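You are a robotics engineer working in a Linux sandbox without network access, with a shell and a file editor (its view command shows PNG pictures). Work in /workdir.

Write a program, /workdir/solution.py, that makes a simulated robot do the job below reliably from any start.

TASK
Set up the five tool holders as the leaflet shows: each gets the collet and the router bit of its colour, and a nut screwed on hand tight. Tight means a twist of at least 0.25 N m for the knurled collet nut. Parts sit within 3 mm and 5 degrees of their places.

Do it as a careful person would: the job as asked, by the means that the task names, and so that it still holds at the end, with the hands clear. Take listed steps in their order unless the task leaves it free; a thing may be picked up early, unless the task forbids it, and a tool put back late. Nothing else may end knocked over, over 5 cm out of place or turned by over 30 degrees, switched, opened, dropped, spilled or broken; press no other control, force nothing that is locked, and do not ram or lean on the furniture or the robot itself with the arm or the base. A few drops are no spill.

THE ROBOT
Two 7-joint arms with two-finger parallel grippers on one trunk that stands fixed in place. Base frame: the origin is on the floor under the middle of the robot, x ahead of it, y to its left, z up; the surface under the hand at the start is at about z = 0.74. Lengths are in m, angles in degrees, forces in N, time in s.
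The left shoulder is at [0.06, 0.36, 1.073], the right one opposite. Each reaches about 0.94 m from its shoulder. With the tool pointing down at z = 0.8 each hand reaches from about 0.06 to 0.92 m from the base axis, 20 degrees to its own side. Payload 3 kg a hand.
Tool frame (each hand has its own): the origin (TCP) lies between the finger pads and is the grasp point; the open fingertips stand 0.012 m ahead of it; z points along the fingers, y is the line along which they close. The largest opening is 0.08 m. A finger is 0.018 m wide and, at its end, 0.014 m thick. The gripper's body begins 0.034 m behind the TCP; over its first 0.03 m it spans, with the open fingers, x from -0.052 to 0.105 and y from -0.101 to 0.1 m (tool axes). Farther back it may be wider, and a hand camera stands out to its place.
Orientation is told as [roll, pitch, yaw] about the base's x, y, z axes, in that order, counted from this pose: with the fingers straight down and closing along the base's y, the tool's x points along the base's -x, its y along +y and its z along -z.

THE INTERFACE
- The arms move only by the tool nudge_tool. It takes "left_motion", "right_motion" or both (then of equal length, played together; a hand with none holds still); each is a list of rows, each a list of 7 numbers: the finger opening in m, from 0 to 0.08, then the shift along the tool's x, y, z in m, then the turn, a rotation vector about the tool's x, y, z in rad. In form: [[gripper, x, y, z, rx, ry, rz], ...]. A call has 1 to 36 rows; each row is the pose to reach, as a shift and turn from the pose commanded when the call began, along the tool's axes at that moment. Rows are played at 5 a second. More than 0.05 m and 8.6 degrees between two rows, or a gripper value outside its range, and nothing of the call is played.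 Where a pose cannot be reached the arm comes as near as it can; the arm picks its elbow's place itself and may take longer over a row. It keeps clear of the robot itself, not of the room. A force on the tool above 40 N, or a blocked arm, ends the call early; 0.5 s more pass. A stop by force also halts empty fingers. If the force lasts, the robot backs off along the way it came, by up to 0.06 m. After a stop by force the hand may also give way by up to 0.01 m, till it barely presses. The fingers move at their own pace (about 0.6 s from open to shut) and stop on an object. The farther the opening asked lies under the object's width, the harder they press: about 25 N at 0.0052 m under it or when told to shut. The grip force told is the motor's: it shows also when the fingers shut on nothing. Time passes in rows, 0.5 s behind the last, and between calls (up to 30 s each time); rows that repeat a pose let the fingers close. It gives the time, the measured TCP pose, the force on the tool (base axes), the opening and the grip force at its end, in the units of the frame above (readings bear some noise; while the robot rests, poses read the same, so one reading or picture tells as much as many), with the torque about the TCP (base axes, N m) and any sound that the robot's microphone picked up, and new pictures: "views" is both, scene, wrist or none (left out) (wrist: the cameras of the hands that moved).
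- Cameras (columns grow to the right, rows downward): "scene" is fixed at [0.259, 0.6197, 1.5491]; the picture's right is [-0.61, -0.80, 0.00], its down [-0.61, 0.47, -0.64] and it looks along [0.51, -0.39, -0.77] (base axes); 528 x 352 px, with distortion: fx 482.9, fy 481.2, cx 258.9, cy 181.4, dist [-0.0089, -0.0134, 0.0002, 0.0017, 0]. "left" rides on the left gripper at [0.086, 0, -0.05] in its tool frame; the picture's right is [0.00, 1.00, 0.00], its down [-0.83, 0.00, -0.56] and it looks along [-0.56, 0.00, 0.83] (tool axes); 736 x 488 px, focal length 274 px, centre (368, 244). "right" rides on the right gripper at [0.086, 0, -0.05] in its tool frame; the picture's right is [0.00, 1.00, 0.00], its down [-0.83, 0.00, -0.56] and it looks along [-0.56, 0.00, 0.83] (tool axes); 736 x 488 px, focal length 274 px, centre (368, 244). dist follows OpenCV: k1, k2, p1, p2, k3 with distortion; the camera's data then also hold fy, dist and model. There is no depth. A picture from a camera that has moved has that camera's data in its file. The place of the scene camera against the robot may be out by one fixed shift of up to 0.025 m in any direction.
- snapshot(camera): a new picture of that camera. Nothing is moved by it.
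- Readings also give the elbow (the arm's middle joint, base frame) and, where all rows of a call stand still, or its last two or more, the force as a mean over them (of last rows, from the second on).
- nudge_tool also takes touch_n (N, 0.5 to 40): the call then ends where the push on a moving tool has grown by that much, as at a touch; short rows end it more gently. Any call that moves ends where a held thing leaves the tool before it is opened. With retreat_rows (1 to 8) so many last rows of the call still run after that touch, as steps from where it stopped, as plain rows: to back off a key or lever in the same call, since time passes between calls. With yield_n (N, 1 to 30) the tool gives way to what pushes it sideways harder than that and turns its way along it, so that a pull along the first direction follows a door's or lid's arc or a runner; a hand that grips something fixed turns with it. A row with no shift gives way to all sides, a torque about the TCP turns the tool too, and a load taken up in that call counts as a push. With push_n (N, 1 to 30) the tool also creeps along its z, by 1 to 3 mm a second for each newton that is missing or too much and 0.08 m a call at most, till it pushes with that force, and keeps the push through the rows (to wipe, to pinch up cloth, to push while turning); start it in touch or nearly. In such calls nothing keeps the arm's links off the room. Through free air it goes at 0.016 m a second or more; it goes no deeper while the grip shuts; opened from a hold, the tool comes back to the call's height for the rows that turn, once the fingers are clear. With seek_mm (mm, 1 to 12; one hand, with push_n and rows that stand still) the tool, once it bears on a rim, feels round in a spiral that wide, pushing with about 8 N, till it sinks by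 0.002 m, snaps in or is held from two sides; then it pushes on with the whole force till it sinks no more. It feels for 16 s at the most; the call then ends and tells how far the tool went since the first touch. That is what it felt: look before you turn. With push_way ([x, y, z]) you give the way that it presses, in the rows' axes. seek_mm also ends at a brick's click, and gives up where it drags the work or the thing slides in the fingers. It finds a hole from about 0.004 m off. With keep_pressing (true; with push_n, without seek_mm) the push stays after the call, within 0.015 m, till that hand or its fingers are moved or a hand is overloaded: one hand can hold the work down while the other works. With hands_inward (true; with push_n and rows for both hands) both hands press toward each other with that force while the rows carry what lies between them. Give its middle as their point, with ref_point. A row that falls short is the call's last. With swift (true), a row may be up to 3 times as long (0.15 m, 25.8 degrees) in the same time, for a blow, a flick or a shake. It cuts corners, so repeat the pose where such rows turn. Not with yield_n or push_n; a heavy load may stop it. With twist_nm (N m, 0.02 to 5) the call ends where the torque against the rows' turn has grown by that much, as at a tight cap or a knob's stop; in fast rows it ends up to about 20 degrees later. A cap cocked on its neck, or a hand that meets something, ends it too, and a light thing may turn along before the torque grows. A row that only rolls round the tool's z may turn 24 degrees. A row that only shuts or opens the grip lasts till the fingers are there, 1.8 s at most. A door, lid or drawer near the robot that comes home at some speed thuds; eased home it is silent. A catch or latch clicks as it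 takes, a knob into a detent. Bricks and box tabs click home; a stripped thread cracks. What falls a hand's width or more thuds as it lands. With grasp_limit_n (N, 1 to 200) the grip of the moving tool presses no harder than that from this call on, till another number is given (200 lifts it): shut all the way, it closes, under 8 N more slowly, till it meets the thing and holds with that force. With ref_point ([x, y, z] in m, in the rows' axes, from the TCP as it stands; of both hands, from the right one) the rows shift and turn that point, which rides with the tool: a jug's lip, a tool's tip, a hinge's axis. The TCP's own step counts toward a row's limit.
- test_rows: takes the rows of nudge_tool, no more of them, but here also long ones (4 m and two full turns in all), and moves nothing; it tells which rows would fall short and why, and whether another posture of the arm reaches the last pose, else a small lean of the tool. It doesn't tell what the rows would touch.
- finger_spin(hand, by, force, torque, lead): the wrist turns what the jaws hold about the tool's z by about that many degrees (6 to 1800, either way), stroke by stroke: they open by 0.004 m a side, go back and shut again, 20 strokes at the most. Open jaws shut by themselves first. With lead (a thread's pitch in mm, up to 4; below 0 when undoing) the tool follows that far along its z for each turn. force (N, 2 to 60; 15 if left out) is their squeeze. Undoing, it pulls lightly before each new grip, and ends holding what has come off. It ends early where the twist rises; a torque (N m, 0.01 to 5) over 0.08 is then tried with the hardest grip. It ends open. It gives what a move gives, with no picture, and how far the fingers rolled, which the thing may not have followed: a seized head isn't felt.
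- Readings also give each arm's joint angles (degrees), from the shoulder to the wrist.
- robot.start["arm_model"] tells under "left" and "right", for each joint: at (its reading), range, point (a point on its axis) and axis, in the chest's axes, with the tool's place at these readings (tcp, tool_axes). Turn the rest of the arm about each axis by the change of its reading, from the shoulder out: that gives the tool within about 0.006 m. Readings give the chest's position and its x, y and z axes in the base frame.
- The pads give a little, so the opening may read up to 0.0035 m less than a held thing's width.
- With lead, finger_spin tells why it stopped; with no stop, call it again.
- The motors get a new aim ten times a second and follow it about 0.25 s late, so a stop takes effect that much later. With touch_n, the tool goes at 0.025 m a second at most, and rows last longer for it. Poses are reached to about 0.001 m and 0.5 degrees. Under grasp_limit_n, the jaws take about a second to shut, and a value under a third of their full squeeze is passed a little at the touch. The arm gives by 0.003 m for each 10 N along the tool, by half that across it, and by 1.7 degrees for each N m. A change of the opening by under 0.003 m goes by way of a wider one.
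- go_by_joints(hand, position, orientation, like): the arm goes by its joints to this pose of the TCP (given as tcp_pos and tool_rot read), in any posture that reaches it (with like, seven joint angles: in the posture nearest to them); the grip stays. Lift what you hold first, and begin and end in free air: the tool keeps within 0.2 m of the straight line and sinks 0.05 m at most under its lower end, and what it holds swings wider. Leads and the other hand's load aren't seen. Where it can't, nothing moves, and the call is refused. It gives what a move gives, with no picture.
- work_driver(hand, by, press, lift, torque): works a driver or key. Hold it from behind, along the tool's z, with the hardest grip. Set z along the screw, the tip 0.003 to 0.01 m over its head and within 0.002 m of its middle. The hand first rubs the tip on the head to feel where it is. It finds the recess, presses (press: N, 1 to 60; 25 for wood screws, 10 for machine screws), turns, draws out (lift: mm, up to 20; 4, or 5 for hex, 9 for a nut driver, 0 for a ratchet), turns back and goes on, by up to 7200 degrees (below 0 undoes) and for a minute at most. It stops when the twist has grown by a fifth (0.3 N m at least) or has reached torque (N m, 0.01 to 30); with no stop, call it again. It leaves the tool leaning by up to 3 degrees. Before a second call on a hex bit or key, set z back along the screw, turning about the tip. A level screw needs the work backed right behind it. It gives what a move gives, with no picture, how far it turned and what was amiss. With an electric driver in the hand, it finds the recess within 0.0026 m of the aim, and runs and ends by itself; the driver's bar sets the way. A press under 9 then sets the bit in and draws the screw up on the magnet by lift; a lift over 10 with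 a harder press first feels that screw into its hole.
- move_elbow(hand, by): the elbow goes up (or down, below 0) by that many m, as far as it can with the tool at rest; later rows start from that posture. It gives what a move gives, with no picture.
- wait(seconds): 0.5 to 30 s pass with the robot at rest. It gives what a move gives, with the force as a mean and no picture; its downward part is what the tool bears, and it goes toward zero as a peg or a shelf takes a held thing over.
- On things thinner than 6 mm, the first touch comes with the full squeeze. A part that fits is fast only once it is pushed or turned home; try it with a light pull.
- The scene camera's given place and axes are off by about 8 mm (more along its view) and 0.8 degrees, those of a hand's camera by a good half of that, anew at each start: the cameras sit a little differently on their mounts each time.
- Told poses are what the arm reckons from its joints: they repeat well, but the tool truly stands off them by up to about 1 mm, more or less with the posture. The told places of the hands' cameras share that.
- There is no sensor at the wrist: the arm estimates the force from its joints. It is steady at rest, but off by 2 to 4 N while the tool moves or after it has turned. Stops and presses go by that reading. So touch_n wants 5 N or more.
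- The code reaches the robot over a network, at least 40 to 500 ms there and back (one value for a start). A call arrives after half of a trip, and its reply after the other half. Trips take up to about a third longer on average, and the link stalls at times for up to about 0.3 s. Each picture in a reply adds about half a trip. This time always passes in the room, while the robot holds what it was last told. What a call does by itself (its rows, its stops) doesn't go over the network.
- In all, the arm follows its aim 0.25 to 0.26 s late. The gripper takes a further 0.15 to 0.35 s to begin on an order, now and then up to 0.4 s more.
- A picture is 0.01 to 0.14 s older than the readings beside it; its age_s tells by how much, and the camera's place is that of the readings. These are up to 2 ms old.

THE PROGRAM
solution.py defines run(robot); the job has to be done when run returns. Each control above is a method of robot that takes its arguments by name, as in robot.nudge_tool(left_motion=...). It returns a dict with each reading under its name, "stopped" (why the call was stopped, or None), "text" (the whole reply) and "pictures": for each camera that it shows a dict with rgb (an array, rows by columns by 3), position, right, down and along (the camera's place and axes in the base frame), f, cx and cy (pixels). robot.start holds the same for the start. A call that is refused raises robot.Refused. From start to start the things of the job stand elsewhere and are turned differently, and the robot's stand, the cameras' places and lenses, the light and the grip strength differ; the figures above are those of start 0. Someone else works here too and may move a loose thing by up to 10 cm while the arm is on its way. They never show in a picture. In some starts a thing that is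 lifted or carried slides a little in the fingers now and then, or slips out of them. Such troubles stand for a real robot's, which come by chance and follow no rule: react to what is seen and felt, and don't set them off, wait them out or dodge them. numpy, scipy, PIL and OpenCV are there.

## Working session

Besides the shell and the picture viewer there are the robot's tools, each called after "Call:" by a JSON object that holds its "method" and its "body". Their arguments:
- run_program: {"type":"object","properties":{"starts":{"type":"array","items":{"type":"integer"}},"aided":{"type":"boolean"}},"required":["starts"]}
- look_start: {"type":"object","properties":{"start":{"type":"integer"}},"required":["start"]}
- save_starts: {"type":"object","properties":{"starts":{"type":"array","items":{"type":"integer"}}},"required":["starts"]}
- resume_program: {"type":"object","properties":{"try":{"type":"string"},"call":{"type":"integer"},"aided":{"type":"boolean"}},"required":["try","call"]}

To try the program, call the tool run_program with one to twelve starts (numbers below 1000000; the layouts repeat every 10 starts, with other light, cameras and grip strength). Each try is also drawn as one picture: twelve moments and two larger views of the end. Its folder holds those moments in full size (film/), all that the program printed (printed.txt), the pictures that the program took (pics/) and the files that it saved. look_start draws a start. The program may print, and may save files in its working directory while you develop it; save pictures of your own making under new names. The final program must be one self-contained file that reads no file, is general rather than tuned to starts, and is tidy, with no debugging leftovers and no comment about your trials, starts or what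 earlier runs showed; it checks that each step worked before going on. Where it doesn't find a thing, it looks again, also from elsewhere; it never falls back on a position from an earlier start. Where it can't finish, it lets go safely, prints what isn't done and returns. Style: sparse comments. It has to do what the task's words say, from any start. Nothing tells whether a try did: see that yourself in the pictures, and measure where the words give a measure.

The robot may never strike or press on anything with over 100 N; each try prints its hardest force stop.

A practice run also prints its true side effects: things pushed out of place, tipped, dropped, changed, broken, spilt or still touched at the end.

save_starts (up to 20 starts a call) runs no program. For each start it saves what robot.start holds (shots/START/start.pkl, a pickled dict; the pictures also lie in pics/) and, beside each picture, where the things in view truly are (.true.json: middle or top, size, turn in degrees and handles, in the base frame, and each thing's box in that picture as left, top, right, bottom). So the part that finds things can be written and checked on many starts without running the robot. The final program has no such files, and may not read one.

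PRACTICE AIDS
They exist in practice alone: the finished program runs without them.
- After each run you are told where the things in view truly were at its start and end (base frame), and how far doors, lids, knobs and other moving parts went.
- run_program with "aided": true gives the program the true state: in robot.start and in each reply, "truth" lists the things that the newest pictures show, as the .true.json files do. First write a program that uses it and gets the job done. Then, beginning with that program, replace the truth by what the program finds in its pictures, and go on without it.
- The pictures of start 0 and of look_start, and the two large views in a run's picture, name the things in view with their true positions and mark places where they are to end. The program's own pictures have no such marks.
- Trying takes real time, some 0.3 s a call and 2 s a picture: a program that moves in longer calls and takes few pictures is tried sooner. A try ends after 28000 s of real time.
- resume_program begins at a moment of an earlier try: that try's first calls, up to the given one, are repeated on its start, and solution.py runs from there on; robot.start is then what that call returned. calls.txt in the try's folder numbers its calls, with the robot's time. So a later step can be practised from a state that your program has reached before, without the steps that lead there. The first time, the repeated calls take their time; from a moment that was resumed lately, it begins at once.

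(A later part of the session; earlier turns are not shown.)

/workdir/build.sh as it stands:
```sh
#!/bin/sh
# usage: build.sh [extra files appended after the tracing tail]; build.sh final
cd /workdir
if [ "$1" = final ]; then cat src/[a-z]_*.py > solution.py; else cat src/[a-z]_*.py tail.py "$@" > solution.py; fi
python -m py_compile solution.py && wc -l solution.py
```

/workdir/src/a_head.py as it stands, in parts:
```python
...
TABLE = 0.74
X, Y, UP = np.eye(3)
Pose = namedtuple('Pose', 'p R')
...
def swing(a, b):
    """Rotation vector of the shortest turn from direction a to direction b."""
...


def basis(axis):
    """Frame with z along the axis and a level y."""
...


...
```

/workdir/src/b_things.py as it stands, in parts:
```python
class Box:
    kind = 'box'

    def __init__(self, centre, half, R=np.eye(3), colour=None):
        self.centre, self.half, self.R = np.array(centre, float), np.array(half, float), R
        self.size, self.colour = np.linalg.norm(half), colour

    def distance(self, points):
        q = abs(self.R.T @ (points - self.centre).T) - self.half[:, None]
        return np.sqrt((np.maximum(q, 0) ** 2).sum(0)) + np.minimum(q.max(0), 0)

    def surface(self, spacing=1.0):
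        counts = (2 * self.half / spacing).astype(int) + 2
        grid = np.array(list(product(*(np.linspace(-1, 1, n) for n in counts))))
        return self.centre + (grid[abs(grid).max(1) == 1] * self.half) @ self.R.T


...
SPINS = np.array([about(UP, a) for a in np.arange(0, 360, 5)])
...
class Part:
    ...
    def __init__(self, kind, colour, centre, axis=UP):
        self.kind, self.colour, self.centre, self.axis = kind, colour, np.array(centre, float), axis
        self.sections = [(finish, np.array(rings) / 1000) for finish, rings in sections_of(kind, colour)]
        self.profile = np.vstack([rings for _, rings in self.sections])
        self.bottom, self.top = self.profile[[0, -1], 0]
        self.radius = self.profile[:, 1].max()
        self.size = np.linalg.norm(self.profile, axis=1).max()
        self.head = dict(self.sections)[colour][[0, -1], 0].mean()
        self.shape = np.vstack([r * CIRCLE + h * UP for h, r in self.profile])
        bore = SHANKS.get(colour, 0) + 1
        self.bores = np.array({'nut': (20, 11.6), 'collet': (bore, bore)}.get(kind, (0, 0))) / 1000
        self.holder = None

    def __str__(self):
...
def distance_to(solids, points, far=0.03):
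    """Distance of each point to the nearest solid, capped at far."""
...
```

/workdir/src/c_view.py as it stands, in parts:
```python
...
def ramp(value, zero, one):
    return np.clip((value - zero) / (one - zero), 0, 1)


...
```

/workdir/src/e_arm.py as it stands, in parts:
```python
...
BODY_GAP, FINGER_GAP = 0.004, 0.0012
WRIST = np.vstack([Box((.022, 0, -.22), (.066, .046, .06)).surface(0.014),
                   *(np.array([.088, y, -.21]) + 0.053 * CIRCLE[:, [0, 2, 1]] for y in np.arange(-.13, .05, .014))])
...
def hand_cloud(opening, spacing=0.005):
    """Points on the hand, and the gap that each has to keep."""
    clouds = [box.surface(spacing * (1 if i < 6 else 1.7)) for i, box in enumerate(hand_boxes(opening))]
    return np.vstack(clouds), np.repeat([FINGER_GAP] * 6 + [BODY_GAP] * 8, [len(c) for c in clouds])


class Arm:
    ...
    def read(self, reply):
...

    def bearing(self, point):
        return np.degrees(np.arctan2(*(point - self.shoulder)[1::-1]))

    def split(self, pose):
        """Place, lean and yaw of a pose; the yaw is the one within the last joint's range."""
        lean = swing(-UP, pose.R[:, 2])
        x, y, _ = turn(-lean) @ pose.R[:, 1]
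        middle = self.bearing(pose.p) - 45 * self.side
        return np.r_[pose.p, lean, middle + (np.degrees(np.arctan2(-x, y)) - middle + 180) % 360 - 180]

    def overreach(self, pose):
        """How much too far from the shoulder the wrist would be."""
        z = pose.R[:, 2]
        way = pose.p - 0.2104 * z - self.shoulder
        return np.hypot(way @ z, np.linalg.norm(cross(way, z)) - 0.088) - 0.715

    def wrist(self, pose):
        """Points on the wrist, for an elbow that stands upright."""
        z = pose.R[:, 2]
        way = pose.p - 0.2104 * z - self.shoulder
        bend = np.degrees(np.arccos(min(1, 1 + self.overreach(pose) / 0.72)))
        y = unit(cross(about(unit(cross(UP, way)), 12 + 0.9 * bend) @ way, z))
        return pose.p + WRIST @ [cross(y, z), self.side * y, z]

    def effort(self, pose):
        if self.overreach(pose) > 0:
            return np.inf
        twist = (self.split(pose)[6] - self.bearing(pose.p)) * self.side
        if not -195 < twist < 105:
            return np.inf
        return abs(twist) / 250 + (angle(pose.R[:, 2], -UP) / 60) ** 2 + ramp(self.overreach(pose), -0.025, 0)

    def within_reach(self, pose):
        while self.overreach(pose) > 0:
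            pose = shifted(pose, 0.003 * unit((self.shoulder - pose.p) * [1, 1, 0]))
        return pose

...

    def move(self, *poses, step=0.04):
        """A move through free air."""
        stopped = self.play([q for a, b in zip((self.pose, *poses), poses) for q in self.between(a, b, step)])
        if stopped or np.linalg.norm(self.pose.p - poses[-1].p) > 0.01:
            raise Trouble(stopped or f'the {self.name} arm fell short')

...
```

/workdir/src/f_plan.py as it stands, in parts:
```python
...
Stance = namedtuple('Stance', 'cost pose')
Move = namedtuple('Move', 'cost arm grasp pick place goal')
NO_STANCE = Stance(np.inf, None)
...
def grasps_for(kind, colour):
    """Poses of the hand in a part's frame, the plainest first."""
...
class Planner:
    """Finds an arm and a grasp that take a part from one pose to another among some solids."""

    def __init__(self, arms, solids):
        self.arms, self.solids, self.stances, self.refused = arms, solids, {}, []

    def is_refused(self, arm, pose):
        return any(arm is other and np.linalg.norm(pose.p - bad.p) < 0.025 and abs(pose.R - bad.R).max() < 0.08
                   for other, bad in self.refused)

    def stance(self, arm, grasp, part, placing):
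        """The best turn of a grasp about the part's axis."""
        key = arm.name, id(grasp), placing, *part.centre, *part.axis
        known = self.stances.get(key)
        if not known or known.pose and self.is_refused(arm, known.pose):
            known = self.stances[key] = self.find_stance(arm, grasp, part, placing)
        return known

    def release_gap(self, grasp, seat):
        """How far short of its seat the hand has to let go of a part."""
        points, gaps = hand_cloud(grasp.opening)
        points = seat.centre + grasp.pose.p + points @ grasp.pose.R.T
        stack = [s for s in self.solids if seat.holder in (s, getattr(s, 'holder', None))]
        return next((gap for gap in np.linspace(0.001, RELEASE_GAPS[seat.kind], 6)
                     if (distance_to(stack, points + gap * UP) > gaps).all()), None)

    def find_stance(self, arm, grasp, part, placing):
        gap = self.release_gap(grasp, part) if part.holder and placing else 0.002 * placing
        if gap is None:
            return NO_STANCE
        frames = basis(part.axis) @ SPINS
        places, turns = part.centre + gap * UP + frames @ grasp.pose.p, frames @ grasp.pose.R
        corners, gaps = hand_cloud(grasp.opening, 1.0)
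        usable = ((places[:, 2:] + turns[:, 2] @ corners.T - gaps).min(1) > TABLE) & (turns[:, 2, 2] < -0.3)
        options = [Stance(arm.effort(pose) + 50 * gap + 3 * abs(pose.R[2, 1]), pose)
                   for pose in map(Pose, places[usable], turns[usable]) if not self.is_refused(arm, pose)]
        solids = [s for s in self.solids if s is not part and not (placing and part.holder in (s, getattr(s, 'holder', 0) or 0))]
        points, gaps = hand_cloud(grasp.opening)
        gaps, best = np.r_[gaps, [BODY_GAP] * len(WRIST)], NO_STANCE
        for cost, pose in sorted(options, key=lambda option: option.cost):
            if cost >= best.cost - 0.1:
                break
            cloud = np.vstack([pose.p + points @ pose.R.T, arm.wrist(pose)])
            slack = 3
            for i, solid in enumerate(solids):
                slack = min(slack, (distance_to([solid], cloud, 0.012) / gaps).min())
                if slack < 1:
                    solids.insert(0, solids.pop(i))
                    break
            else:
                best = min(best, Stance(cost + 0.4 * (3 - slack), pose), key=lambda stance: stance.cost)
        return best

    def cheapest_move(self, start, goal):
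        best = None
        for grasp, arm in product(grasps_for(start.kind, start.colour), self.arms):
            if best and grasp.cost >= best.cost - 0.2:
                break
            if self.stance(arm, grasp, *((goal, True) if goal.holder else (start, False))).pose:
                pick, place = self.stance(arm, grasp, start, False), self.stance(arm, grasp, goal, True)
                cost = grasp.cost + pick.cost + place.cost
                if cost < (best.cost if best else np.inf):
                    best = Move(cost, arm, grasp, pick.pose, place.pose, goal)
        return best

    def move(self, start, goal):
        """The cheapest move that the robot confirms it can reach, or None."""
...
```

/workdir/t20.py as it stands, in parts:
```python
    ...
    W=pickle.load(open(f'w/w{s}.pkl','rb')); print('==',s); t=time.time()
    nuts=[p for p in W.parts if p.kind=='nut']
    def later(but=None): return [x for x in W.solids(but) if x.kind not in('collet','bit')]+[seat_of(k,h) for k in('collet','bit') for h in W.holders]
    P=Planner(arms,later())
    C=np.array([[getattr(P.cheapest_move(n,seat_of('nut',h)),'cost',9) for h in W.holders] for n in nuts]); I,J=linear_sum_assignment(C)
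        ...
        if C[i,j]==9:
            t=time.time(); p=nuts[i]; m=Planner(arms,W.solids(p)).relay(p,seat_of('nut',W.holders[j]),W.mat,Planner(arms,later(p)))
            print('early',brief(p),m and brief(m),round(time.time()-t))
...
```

```bash
cd /workdir && export OPENBLAS_NUM_THREADS=1; python - <<'EOF'
s=open('src/b_things.py').read()
s=s.replace("    kind = 'box'\n","    kind, holder = 'box', None\n").replace("        self.holder = None\n","        self.holder = self if kind == 'holder' else None\n")
open('src/b_things.py','w').write(s)
s=open('src/e_arm.py').read()
a=s.index("    def bearing"); b=s.index("    def wrist")
s=s[:a]+'''    def bearing(self, point):
        way = point - self.shoulder
        return np.degrees(np.arctan2(way[..., 1], way[..., 0]))

    def twist(self, pose):
        """About where the last joint stands; like overreach and effort, this also takes many poses at once."""
        R = pose.R
        yaw = np.degrees(np.arctan2(-R[..., 1, 0] - R[..., 0, 1], R[..., 1, 1] - R[..., 0, 0]))
        return ((yaw - self.bearing(pose.p)) * self.side + 225) % 360 - 225

    def overreach(self, pose):
        """How much too far from the shoulder the wrist would be."""
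        z = pose.R[..., 2]
        way = pose.p - 0.2104 * z - self.shoulder
        along = (way * z).sum(-1)
        return np.hypot(along, np.sqrt(abs((way * way).sum(-1) - along ** 2)) - 0.088) - 0.715

    def effort(self, pose):
        over, twist, tilt = self.overreach(pose), self.twist(pose), np.arccos(np.clip(-pose.R[..., 2, 2], -1, 1))
        possible = (over < 0) & (-195 < twist) & (twist < 105) & (tilt < np.radians(72))
        return np.where(possible, abs(twist) / 250 + tilt ** 2 + ramp(over, -0.025, 0), np.inf)

    def split(self, pose):
        """A pose as place, lean and yaw."""
        return np.r_[pose.p, swing(-UP, pose.R[:, 2]), self.bearing(pose.p) + self.side * self.twist(pose)]

'''+s[b:]
a=s.index("    def effort(self, pose):\n        if self.over"); b=s.index("    def within_reach")
s=s[:a]+s[b:]
open('src/e_arm.py','w').write(s)
s=open('src/f_plan.py').read()
s=s.replace("if seat.holder in (s, getattr(s, 'holder', None))]","if s.holder is seat.holder]")
a=s.index("    def find_stance"); b=s.index("    def move(self")
s=s[:a]+'''    def find_stance(self, arm, grasp, part, placing):
        seating = placing and part.holder
        gap = self.release_gap(grasp, part) if seating else 0.002 * placing
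        if gap is None:
            return NO_STANCE
        frames = basis(part.axis) @ SPINS
        poses = Pose(part.centre + gap * UP + frames @ grasp.pose.p, frames @ grasp.pose.R)
        corners, gaps = hand_cloud(grasp.opening, 1.0)
        costs = arm.effort(poses) + 50 * gap + 3 * abs(poses.R[:, 2, 1])
        costs[(poses.p[:, 2:] + poses.R[:, 2] @ corners.T - gaps).min(1) < TABLE] = np.inf
        solids = [s for s in self.solids if s is not part and not (seating and s.holder is part.holder)]
        points, gaps = hand_cloud(grasp.opening)
        gaps, best = np.r_[gaps, [BODY_GAP] * len(WRIST)], NO_STANCE
        for i in np.argsort(costs):
            pose = Pose(poses.p[i], poses.R[i])
            if costs[i] >= min(best.cost - 0.1, self.limit - grasp.cost):
                break
            if self.is_refused(arm, pose):
                continue
            cloud, slack = np.vstack([pose.p + points @ pose.R.T, arm.wrist(pose)]), 3
            for k, solid in enumerate(solids):
                slack = min(slack, (distance_to([solid], cloud, 0.012) / gaps).min())
                if slack < 1:
                    solids.insert(0, solids.pop(k))
                    break
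            else:
                best = min(best, Stance(costs[i] + 0.4 * (3 - slack), pose), key=lambda stance: stance.cost)
        return best

    def cheapest_move(self, start, goal):
        best, limit = None, self.limit
        for grasp, arm in product(grasps_for(start.kind, start.colour), self.arms):
            if grasp.cost >= limit - 0.2:
                break
            if grasp.cost + self.stance(arm, grasp, *((goal, True) if goal.holder else (start, False))).cost < limit:
                pick, place = self.stance(arm, grasp, start, False), self.stance(arm, grasp, goal, True)
                if grasp.cost + pick.cost + place.cost < limit:
                    limit = grasp.cost + pick.cost + place.cost
                    best = Move(limit, arm, grasp, pick.pose, place.pose, goal)
        return best

'''+s[b:]
s=s.replace('''    def __init__(self, arms, solids):
        self.arms, self.solids, self.stances, self.refused = arms, solids, {}, []''','''    def __init__(self, arms, solids, limit=np.inf):
        self.arms, self.solids, self.limit, self.stances, self.refused = arms, solids, limit, {}, []''')
open('src/f_plan.py','w').write(s)
s=open('t20.py').read()
s=s.replace("P=Planner(arms,later())","P=Planner(arms,later(),2.5)").replace("Planner(arms,later(p))","Planner(arms,later(p),2.5)")
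s=s.replace("    nuts=[p for","    for h in W.holders: h.holder=h\n    nuts=[p for")
open('t20.py','w').write(s)
EOF
timeout 550 python -u t20.py 20_1 21_1 29_1 > /tmp/a.txt 2>&1 & timeout 550 python -u t20.py 23_1 28_1 > /tmp/b.txt 2>&1; wait; cat /tmp/a.txt /tmp/b.txt
```

```text
== 20_1
[9.  1.1 0.5 0.5 1.2] 19
early <black nut [0.846 0.056 0.753] t0 h0> 1.9 l g[ 0. 15.] b25 o0.07 (t25 y-195) (t25 y-15) <black nut [0.605 0.045 0.753] t0 h0> 1
== 21_1
[2.3 9.  0.5 0.5 0.5] 22
early <black nut [ 0.868 -0.042  0.753] t0 h0> 2.1 r g[ 0. 15.] b-30 o0.07 (t30 y40) (t30 y40) <black nut [0.605 0.075 0.753] t0 h0> 1
<black nut [0.868 0.161 0.753] t0 h0> 2.3 l g[ 0. 15.] b-15 o0.07 (t15 y-50) (t15 y-35)  8.8
== 29_1
[9.  1.9 0.5 0.5 0.5] 23
early <black nut [0.869 0.035 0.753] t0 h0> 3.1 l g[-3. 15.] b-30 o0.07 (t30 y-45) (t30 y-0) <black nut [0.605 0.375 0.753] t0 h0> 1
== 23_1
[9.  0.5 9.  0.5 0.5] 18
early <black nut [0.887 0.291 0.753] t0 h0> 1.7 l g[ 0. 15.] b20 o0.07 (t20 y-170) (t20 y35) <black nut [ 0.665 -0.06   0.753] t0 h0> 5
early <black nut [0.876 0.142 0.753] t0 h0> 3.0 l g[ 0. 15.] b20 o0.07 (t20 y-185) (t20 y-180) <black nut [0.875 0.21  0.753] t0 h0> 7
<yellow bit [ 0.752 -0.178  0.793] t0 h0> 2.4 l g[ 0. 36.] b-30 o0.034 (t30 y-40) (t30 y-10)  2.3
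<black nut [0.875 0.21  0.753] t0 h0> 2.6 l g[ 0. 15.] b15 o0.07 (t15 y-160) (t15 y-30)  7.4
== 28_1
[9.  9.  1.3 0.5 0.5] 23
early <black nut [0.869 0.129 0.753] t0 h0> 1.4 l g[ 0. 15.] b-20 o0.07 (t20 y-40) (t20 y-20) <black nut [0.605 0.15  0.753] t0 h0> 1
early <black nut [0.858 0.013 0.753] t0 h0> 3.0 l g[ 0. 15.] b30 o0.07 (t30 y-200) (t30 y-125) <black nut [ 0.605 -0.105  0.753] t0 h0> 8
```

```bash
cd /workdir; wc -l src/*.py tail.py build.sh dev.py t20.py; cat src/a_head.py src/b_things.py src/c_view.py
```

```text
   62 src/a_head.py
  117 src/b_things.py
  160 src/c_view.py
  347 src/d_find.py
  158 src/e_arm.py
  138 src/f_plan.py
  164 src/g_job.py
   86 tail.py
    5 build.sh
   77 dev.py
   28 t20.py
 1342 total
"""Sets up five tool holders: a collet, then a router bit, then a nut for each."""
from collections import namedtuple
from contextlib import suppress
from copy import copy
from functools import cached_property, lru_cache
from itertools import combinations, product

import cv2
import numpy as np
from scipy import ndimage
from scipy.optimize import least_squares, minimize
from scipy.spatial.transform import Rotation

TABLE = 0.74
X, Y, UP = np.eye(3)
Pose = namedtuple('Pose', 'p R')


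class Trouble(Exception):
    """A step did not work out."""


# Geometry

def unit(v):
    return v / ((v @ v) ** 0.5 + 1e-12)


def cross(a, b):
    return np.array([a[1] * b[2] - a[2] * b[1], a[2] * b[0] - a[0] * b[2], a[0] * b[1] - a[1] * b[0]])


def turn(vector):
    return cv2.Rodrigues(np.array(vector, float))[0]


def about(axis, degrees):
    return turn(np.radians(degrees) * axis)


def angle(a, b):
    return np.degrees(np.arccos(np.clip(a @ b, -1, 1)))


def swing(a, b):
    """Rotation vector of the shortest turn from direction a to direction b."""
    return unit(cross(a, b)) * np.radians(angle(a, b))


def basis(axis):
    """Frame with z along the axis and a level y."""
    y = unit(cross(axis, X if abs(axis[2]) > 0.999 else UP))
    return np.array([cross(y, axis), y, axis]).T


def hand_frame(yaw=0.0, lean=(0, 0, 0)):
    return turn(lean) @ about(UP, yaw) @ np.diag([-1.0, 1.0, -1.0])


def shifted(pose, by):
    return Pose(pose.p + by, pose.R)


class Box:
    kind, holder = 'box', None

    def __init__(self, centre, half, R=np.eye(3), colour=None):
        self.centre, self.half, self.R = np.array(centre, float), np.array(half, float), R
        self.size, self.colour = np.linalg.norm(half), colour

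    def distance(self, points):
        q = abs(self.R.T @ (points - self.centre).T) - self.half[:, None]
        return np.sqrt((np.maximum(q, 0) ** 2).sum(0)) + np.minimum(q.max(0), 0)

    def surface(self, spacing=1.0):
        counts = (2 * self.half / spacing).astype(int) + 2
        grid = np.array(list(product(*(np.linspace(-1, 1, n) for n in counts))))
        return self.centre + (grid[abs(grid).max(1) == 1] * self.half) @ self.R.T


def hand_boxes(opening):
    """The fingers, then the body, the camera and the flange, in the tool frame."""
    y = opening / 2
    spans = [[(-.009, .009), (s * y, s * (y + thick)), z] for s in (1, -1)
             for thick, z in ((.014, (-.004, .012)), (.02, (-.018, -.004)), (.026, (-.034, -.018)))]
    spans += [[(-.018, .018), (-.101, .101), (-.05, -.034)], [(-.026, .026), (-.102, .102), (-.07, -.05)],
              [(-.032, .032), (-.104, .104), (-.105, -.07)], [(-.052, -.028), (-.016, .016), (-.082, -.042)],
              [(.078, .108), (-.016, .016), (-.08, -.046)], [(.03, .09), (-.014, .014), (-.102, -.072)],
              [(-.03, .03), (-.088, .088), (-.145, -.105)], [(-.044, .044), (-.04, .04), (-.165, -.105)]]
    return [Box(np.mean(s, 1), np.ptp(s, axis=1) / 2) for s in spans]


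# The parts, as stacks of convex sections: (finish, [(height, radius), ...]) in mm

HUES = {'red': 3, 'yellow': 46, 'blue': 220, 'green': 122, 'orange': 22}
SHANKS = {'red': 4, 'yellow': 5, 'blue': 6, 'green': 7, 'orange': 8}
CUTTERS = {'red': [(10, 6), (45, 6)], 'yellow': [(11, 7), (39, 7), (43, 5), (45, 2)],
           'blue': [(14, 9.3), (27, 9.3), (45, 1)], 'green': [(11, 6.7), (45, 10)],
           'orange': [(11, 10), (45, 10)]}
RESTS = {'collet': (0, 82, 180), 'bit': (0, 88), 'nut': (0, 90, 180)}
SEATS = {'collet': TABLE + 0.092, 'bit': TABLE + 0.117, 'nut': TABLE + 0.108}
PITCH, BAND, RIM = 0.082, TABLE + 0.071, TABLE + 0.099
SPINS = np.array([about(UP, a) for a in np.arange(0, 360, 5)])
CIRCLE = SPINS[::3] @ X


def sections_of(kind, colour):
    if kind == 'nut':
        return [('black', [(-13, 24.8), (3, 24.8), (8, 23.6), (13, 21)])]
    if kind == 'collet':
        return [('steel', [(-20, 11), (7, 15)]), (colour, [(7, 15.5), (17, 15.5), (20, 13)])]
    if kind == 'holder':
        return [('black', [(-25, 26), (-10, 26)]), (colour, [(-9, 20), (9, 20)]), ('steel', [(9, 20), (28, 20)])]
    cutter = CUTTERS[colour]
    return [('steel', [(-45, SHANKS[colour]), (cutter[0][0], SHANKS[colour])]), (colour, cutter)]


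class Part:
    """A solid of revolution; its axis points to the end that belongs on top."""

    def __init__(self, kind, colour, centre, axis=UP):
        self.kind, self.colour, self.centre, self.axis = kind, colour, np.array(centre, float), axis
        self.sections = [(finish, np.array(rings) / 1000) for finish, rings in sections_of(kind, colour)]
        self.profile = np.vstack([rings for _, rings in self.sections])
        self.bottom, self.top = self.profile[[0, -1], 0]
        self.radius = self.profile[:, 1].max()
        self.size = np.linalg.norm(self.profile, axis=1).max()
        self.head = dict(self.sections)[colour][[0, -1], 0].mean()
        self.shape = np.vstack([r * CIRCLE + h * UP for h, r in self.profile])
        bore = SHANKS.get(colour, 0) + 1
        self.bores = np.array({'nut': (20, 11.6), 'collet': (bore, bore)}.get(kind, (0, 0))) / 1000
        self.holder = self if kind == 'holder' else None

    def __str__(self):
        return f'{self.colour} {self.kind}'

    def at(self, height):
        return self.centre + height * self.axis

    def posed(self, centre, axis):
        twin = copy(self)
        twin.centre, twin.axis = centre, axis
        return twin

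    def points(self):
        return self.centre + self.shape @ basis(self.axis).T

    def lowest(self):
        return self.points()[:, 2].min()

    def tilt(self):
        return angle(self.axis, UP)

    def resting(self, tilt):
        """The part as it would rest at that tilt: on the table, or a bit upright in its block."""
        axis = about(unit(np.cross(UP, self.axis + 1e-6 * X)), tilt) @ UP
        twin = self.posed(self.at(self.head) - self.head * axis, axis)
        floor = TABLE + 0.008 * (self.kind == 'bit' and tilt == 0)
        return twin.posed(twin.centre + (floor - twin.lowest()) * UP, axis)

    def distance(self, points):
        d = points - self.centre
        h = d @ self.axis
        side = np.sqrt(np.maximum((d * d) @ np.ones(3) - h * h, 0)) - np.interp(h, *self.profile.T)
        end = np.maximum(h - self.top, self.bottom - h)
        return np.hypot(np.maximum(side, 0), np.maximum(end, 0)) + np.minimum(np.maximum(side, end), 0)


def distance_to(solids, points, far=0.03):
    """Distance of each point to the nearest solid, capped at far."""
    flat = points.reshape(-1, 3)
    x, y = flat[:, 0].copy(), flat[:, 1].copy()
    nearest = np.full(len(flat), far)
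    for solid in solids:
        reach = solid.size + far
        near = np.flatnonzero((abs(x - solid.centre[0]) < reach) & (abs(y - solid.centre[1]) < reach))
        if len(near):
            nearest[near] = np.minimum(nearest[near], solid.distance(flat[near]))
    return nearest.reshape(points.shape[:-1])

# Pictures

FINISHES = [*HUES, 'black', 'wood', 'paper', 'mat']
CAMERA = np.array([0.0862, 0, -0.0503])
PAD_EDGES = [([.0088, .043, .0098], [.0088, .048, .0098]), ([.0088, .0493, .007], [.0088, .0493, -.003])]


def ramp(value, zero, one):
    return np.clip((value - zero) / (one - zero), 0, 1)


def sample(image, pixels, border=0, mode=cv2.INTER_LINEAR):
    return cv2.remap(image, np.clip(pixels, -9, 9999).astype(np.float32), None, mode, borderValue=border)


def likeness(rgb, finish):
    """How much each pixel looks like a finish, for colours scaled to the mat's brightness."""
    hue, sat, value = cv2.split(cv2.cvtColor(rgb, cv2.COLOR_RGB2HSV))
    green = (rgb[..., 1] - (rgb[..., 0] + rgb[..., 2]) / 2) / (value + 0.05)
    off = abs((hue - HUES.get(finish, 35) + 180) % 360 - 180)
    if finish == 'green':
        return ramp(off, 40, 25) * ramp(sat, .27, .43) * ramp(value, .25, .45)
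    if finish == 'blue':
        return ramp(off, 40, 20) * ramp(sat, .3, .52) * ramp(value, .2, .4)
    if finish == 'red':
        return ramp(abs((hue + 185) % 360 - 180), 21, 16) * ramp(sat, .3, .55) * ramp(value, .2, .4)
    if finish in HUES:
        floor = .38 + .14 * ramp(abs(hue - 35), 9, 5)
        return ramp(off, 14, 9) * ramp(sat, floor, floor + .2) * ramp(value, .25, .5)
    if finish == 'wood':
        return ramp(off, 12, 8) * ramp(sat, .18, .28) * ramp(sat, .72, .6)
    if finish == 'mat':
        return ramp(green, .04, .1) * ramp(sat, .45, .33) * ramp(value, .3, .45)
    grey = ramp(green, .1, .04) * ramp(sat, .38, .24)
    if finish == 'black':
        return np.maximum(ramp(value, .58, .34) * ramp(sat * value, .25, .15), grey * ramp(value, 1.2, .85))
    if finish == 'paper':
        return grey * ramp(value, 1.0, 1.4)
    return grey * ramp(value, .3, .6)


class View:
    """A hand camera's picture with the pose it was taken from."""

    def __init__(self, picture, pose, opening):
        self.picture, self.pose, self.opening = picture, pose, opening
        self.rgb, self.f = picture['rgb'], picture['f']
        self.middle = np.array([picture['cx'], picture['cy']]) - 0.5
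        self.white = np.ones(3)
        self.place(np.zeros(6))

    def place(self, mount):
        axes = np.column_stack([self.picture[k] for k in ('right', 'down', 'along')])
        self.origin = self.pose.p + self.pose.R @ (CAMERA + mount[:3])
        self.axes = axes @ turn(mount[3:])

    def project(self, points):
        q = (points - self.origin) @ self.axes
        return q[..., :2] / np.maximum(q[..., 2:], 1e-3) * self.f + self.middle

    def project_tool(self, points):
        return self.project(self.pose.p + points @ self.pose.R.T)

    def rays(self, pixels):
        return np.c_[(pixels - self.middle) / self.f, np.ones(len(pixels))] @ self.axes.T

    def unhidden(self, margin=5):
        """Mask of the pixels that the hand itself does not cover."""
        mask = np.ones(self.rgb.shape[:2], np.uint8)
        for box in hand_boxes(self.opening)[:7]:
            corners = np.clip(self.project_tool(box.surface()), -3000, 3000)
            cv2.fillConvexPoly(mask, cv2.convexHull(corners.astype(np.int32)), 0)
        return cv2.erode(mask, np.ones((2 * margin + 1,) * 2))

    @cached_property
    def mask(self):
        return self.unhidden()

    def sees(self, points):
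        return sample(self.mask, self.project(points).reshape(1, -1, 2))[0] > 0

    @cached_property
    def scale(self):
        """Factors that take out the colour cast and bring the mat to a brightness of 1."""
        small = (self.rgb[::6, ::6] / self.white / 85).astype(np.float32)
        mat = small[likeness(small, 'mat') > 0.5, 1]
        return (1 / (self.white * 85 * (np.median(mat) if len(mat) > 200 else 1))).astype(np.float32)

    def colours(self, pixels):
        return sample(self.rgb, pixels) * self.scale

    @cached_property
    def labels(self):
        """Per pixel: 0 if hidden, 1 if nothing known, else 2 + the index of its finish."""
        rgb = cv2.GaussianBlur(self.rgb * self.scale, (0, 0), 0.6)
        labels = np.ones_like(self.mask)
        for i, finish in reversed(list(enumerate(FINISHES))):
            labels[likeness(rgb, finish) > 0.5] = 2 + i
        return labels * self.mask


def matched_features(views):
    sift = cv2.SIFT_create(2500, contrastThreshold=0.012, enable_precise_upscale=True)
    found = []
    for view in views:
        keys, codes = sift.detectAndCompute(cv2.cvtColor(view.rgb, cv2.COLOR_RGB2GRAY), view.unhidden(35))
        if len(keys) > 10:
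            found.append((view, np.array([k.pt for k in keys]), np.sqrt(codes / (codes.sum(1)[:, None] + 1))))
    for (a, at_a, codes_a), (b, at_b, codes_b) in combinations(found, 2):
        pairs = [(m.queryIdx, m.trainIdx) for m, n in cv2.BFMatcher().knnMatch(codes_a, codes_b, k=2)
                 if m.distance < 0.75 * n.distance]
        if len(pairs) >= 8:
            i, j = np.transpose(pairs)
            close = abs(epipolar_error(a, b, at_a[i], at_b[j])) < 15
            yield a, b, at_a[i][close], at_b[j][close]


def epipolar_error(a, b, pixels_a, pixels_b):
    rays_a, rays_b, baseline = a.rays(pixels_a), b.rays(pixels_b), b.origin - a.origin
    plane_a, plane_b = np.cross(baseline, rays_b), np.cross(baseline, rays_a)
    slope = np.c_[plane_a @ a.axes[:, :2], plane_b @ b.axes[:, :2]]
    return a.f * (rays_a * plane_a).sum(1) / np.linalg.norm(slope, axis=1)


def pad_marks(views):
    """Edges of the black finger pads, as (point on the tool, normal in the picture, offset along it)."""
    brightest = np.log(np.sort([v.rgb.max(2) for v in views], 0)[-4:].mean(0) + 5).astype(np.float32)
    steps = np.arange(-14, 14, 0.1)
    for side, (a, b) in product((1, -1), PAD_EDGES):
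        edge = np.linspace(a, b, 15) * [1, side, 1]
        line = views[0].project_tool(edge)
        normal = unit((line[-1] - line[0])[::-1] * [1, -1])
        normal *= -np.sign(normal[1])
        profile = sample(brightest, line[:, None] + steps[:, None] * normal).mean(0)
        rise = np.gradient(cv2.GaussianBlur(profile[None], (0, 0), 8)[0])
        yield edge[7], normal, line[7] @ normal + steps[rise.argmax()]


def calibrate(views):
    """The camera's true seat on the hand, from matches between views and from the pads; and its white."""
    pairs, marks = list(matched_features(views)), []
    spread = np.repeat([0.004, 0.008], 3)

    def errors(mount):
        for view in views:
            view.place(mount)
        pads = [np.mean([v.project_tool(p) for v in views], 0) @ n - offset for p, n, offset in marks]
        return np.concatenate([*(epipolar_error(*p) for p in pairs), np.repeat(pads, 12), 0.3 * mount / spread])

    mount = np.zeros(6)
    for stage in range(2):
        for width in (4, 1.5, 0.5):
            mount = least_squares(errors, mount, loss='cauchy', f_scale=width, x_scale=spread).x
        agreeing = (abs(errors(mount)) < 1).sum()
        marks = list(pad_marks(views))
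    finger = np.array(list(product([.0105], [-.055, -.053, .053, .055], [-.018, -.016, -.014])))
    white = np.mean([sample(v.rgb, v.project_tool(finger)[None])[0] for v in views], (0, 1))
    return mount, white / white.mean(), agreeing
```

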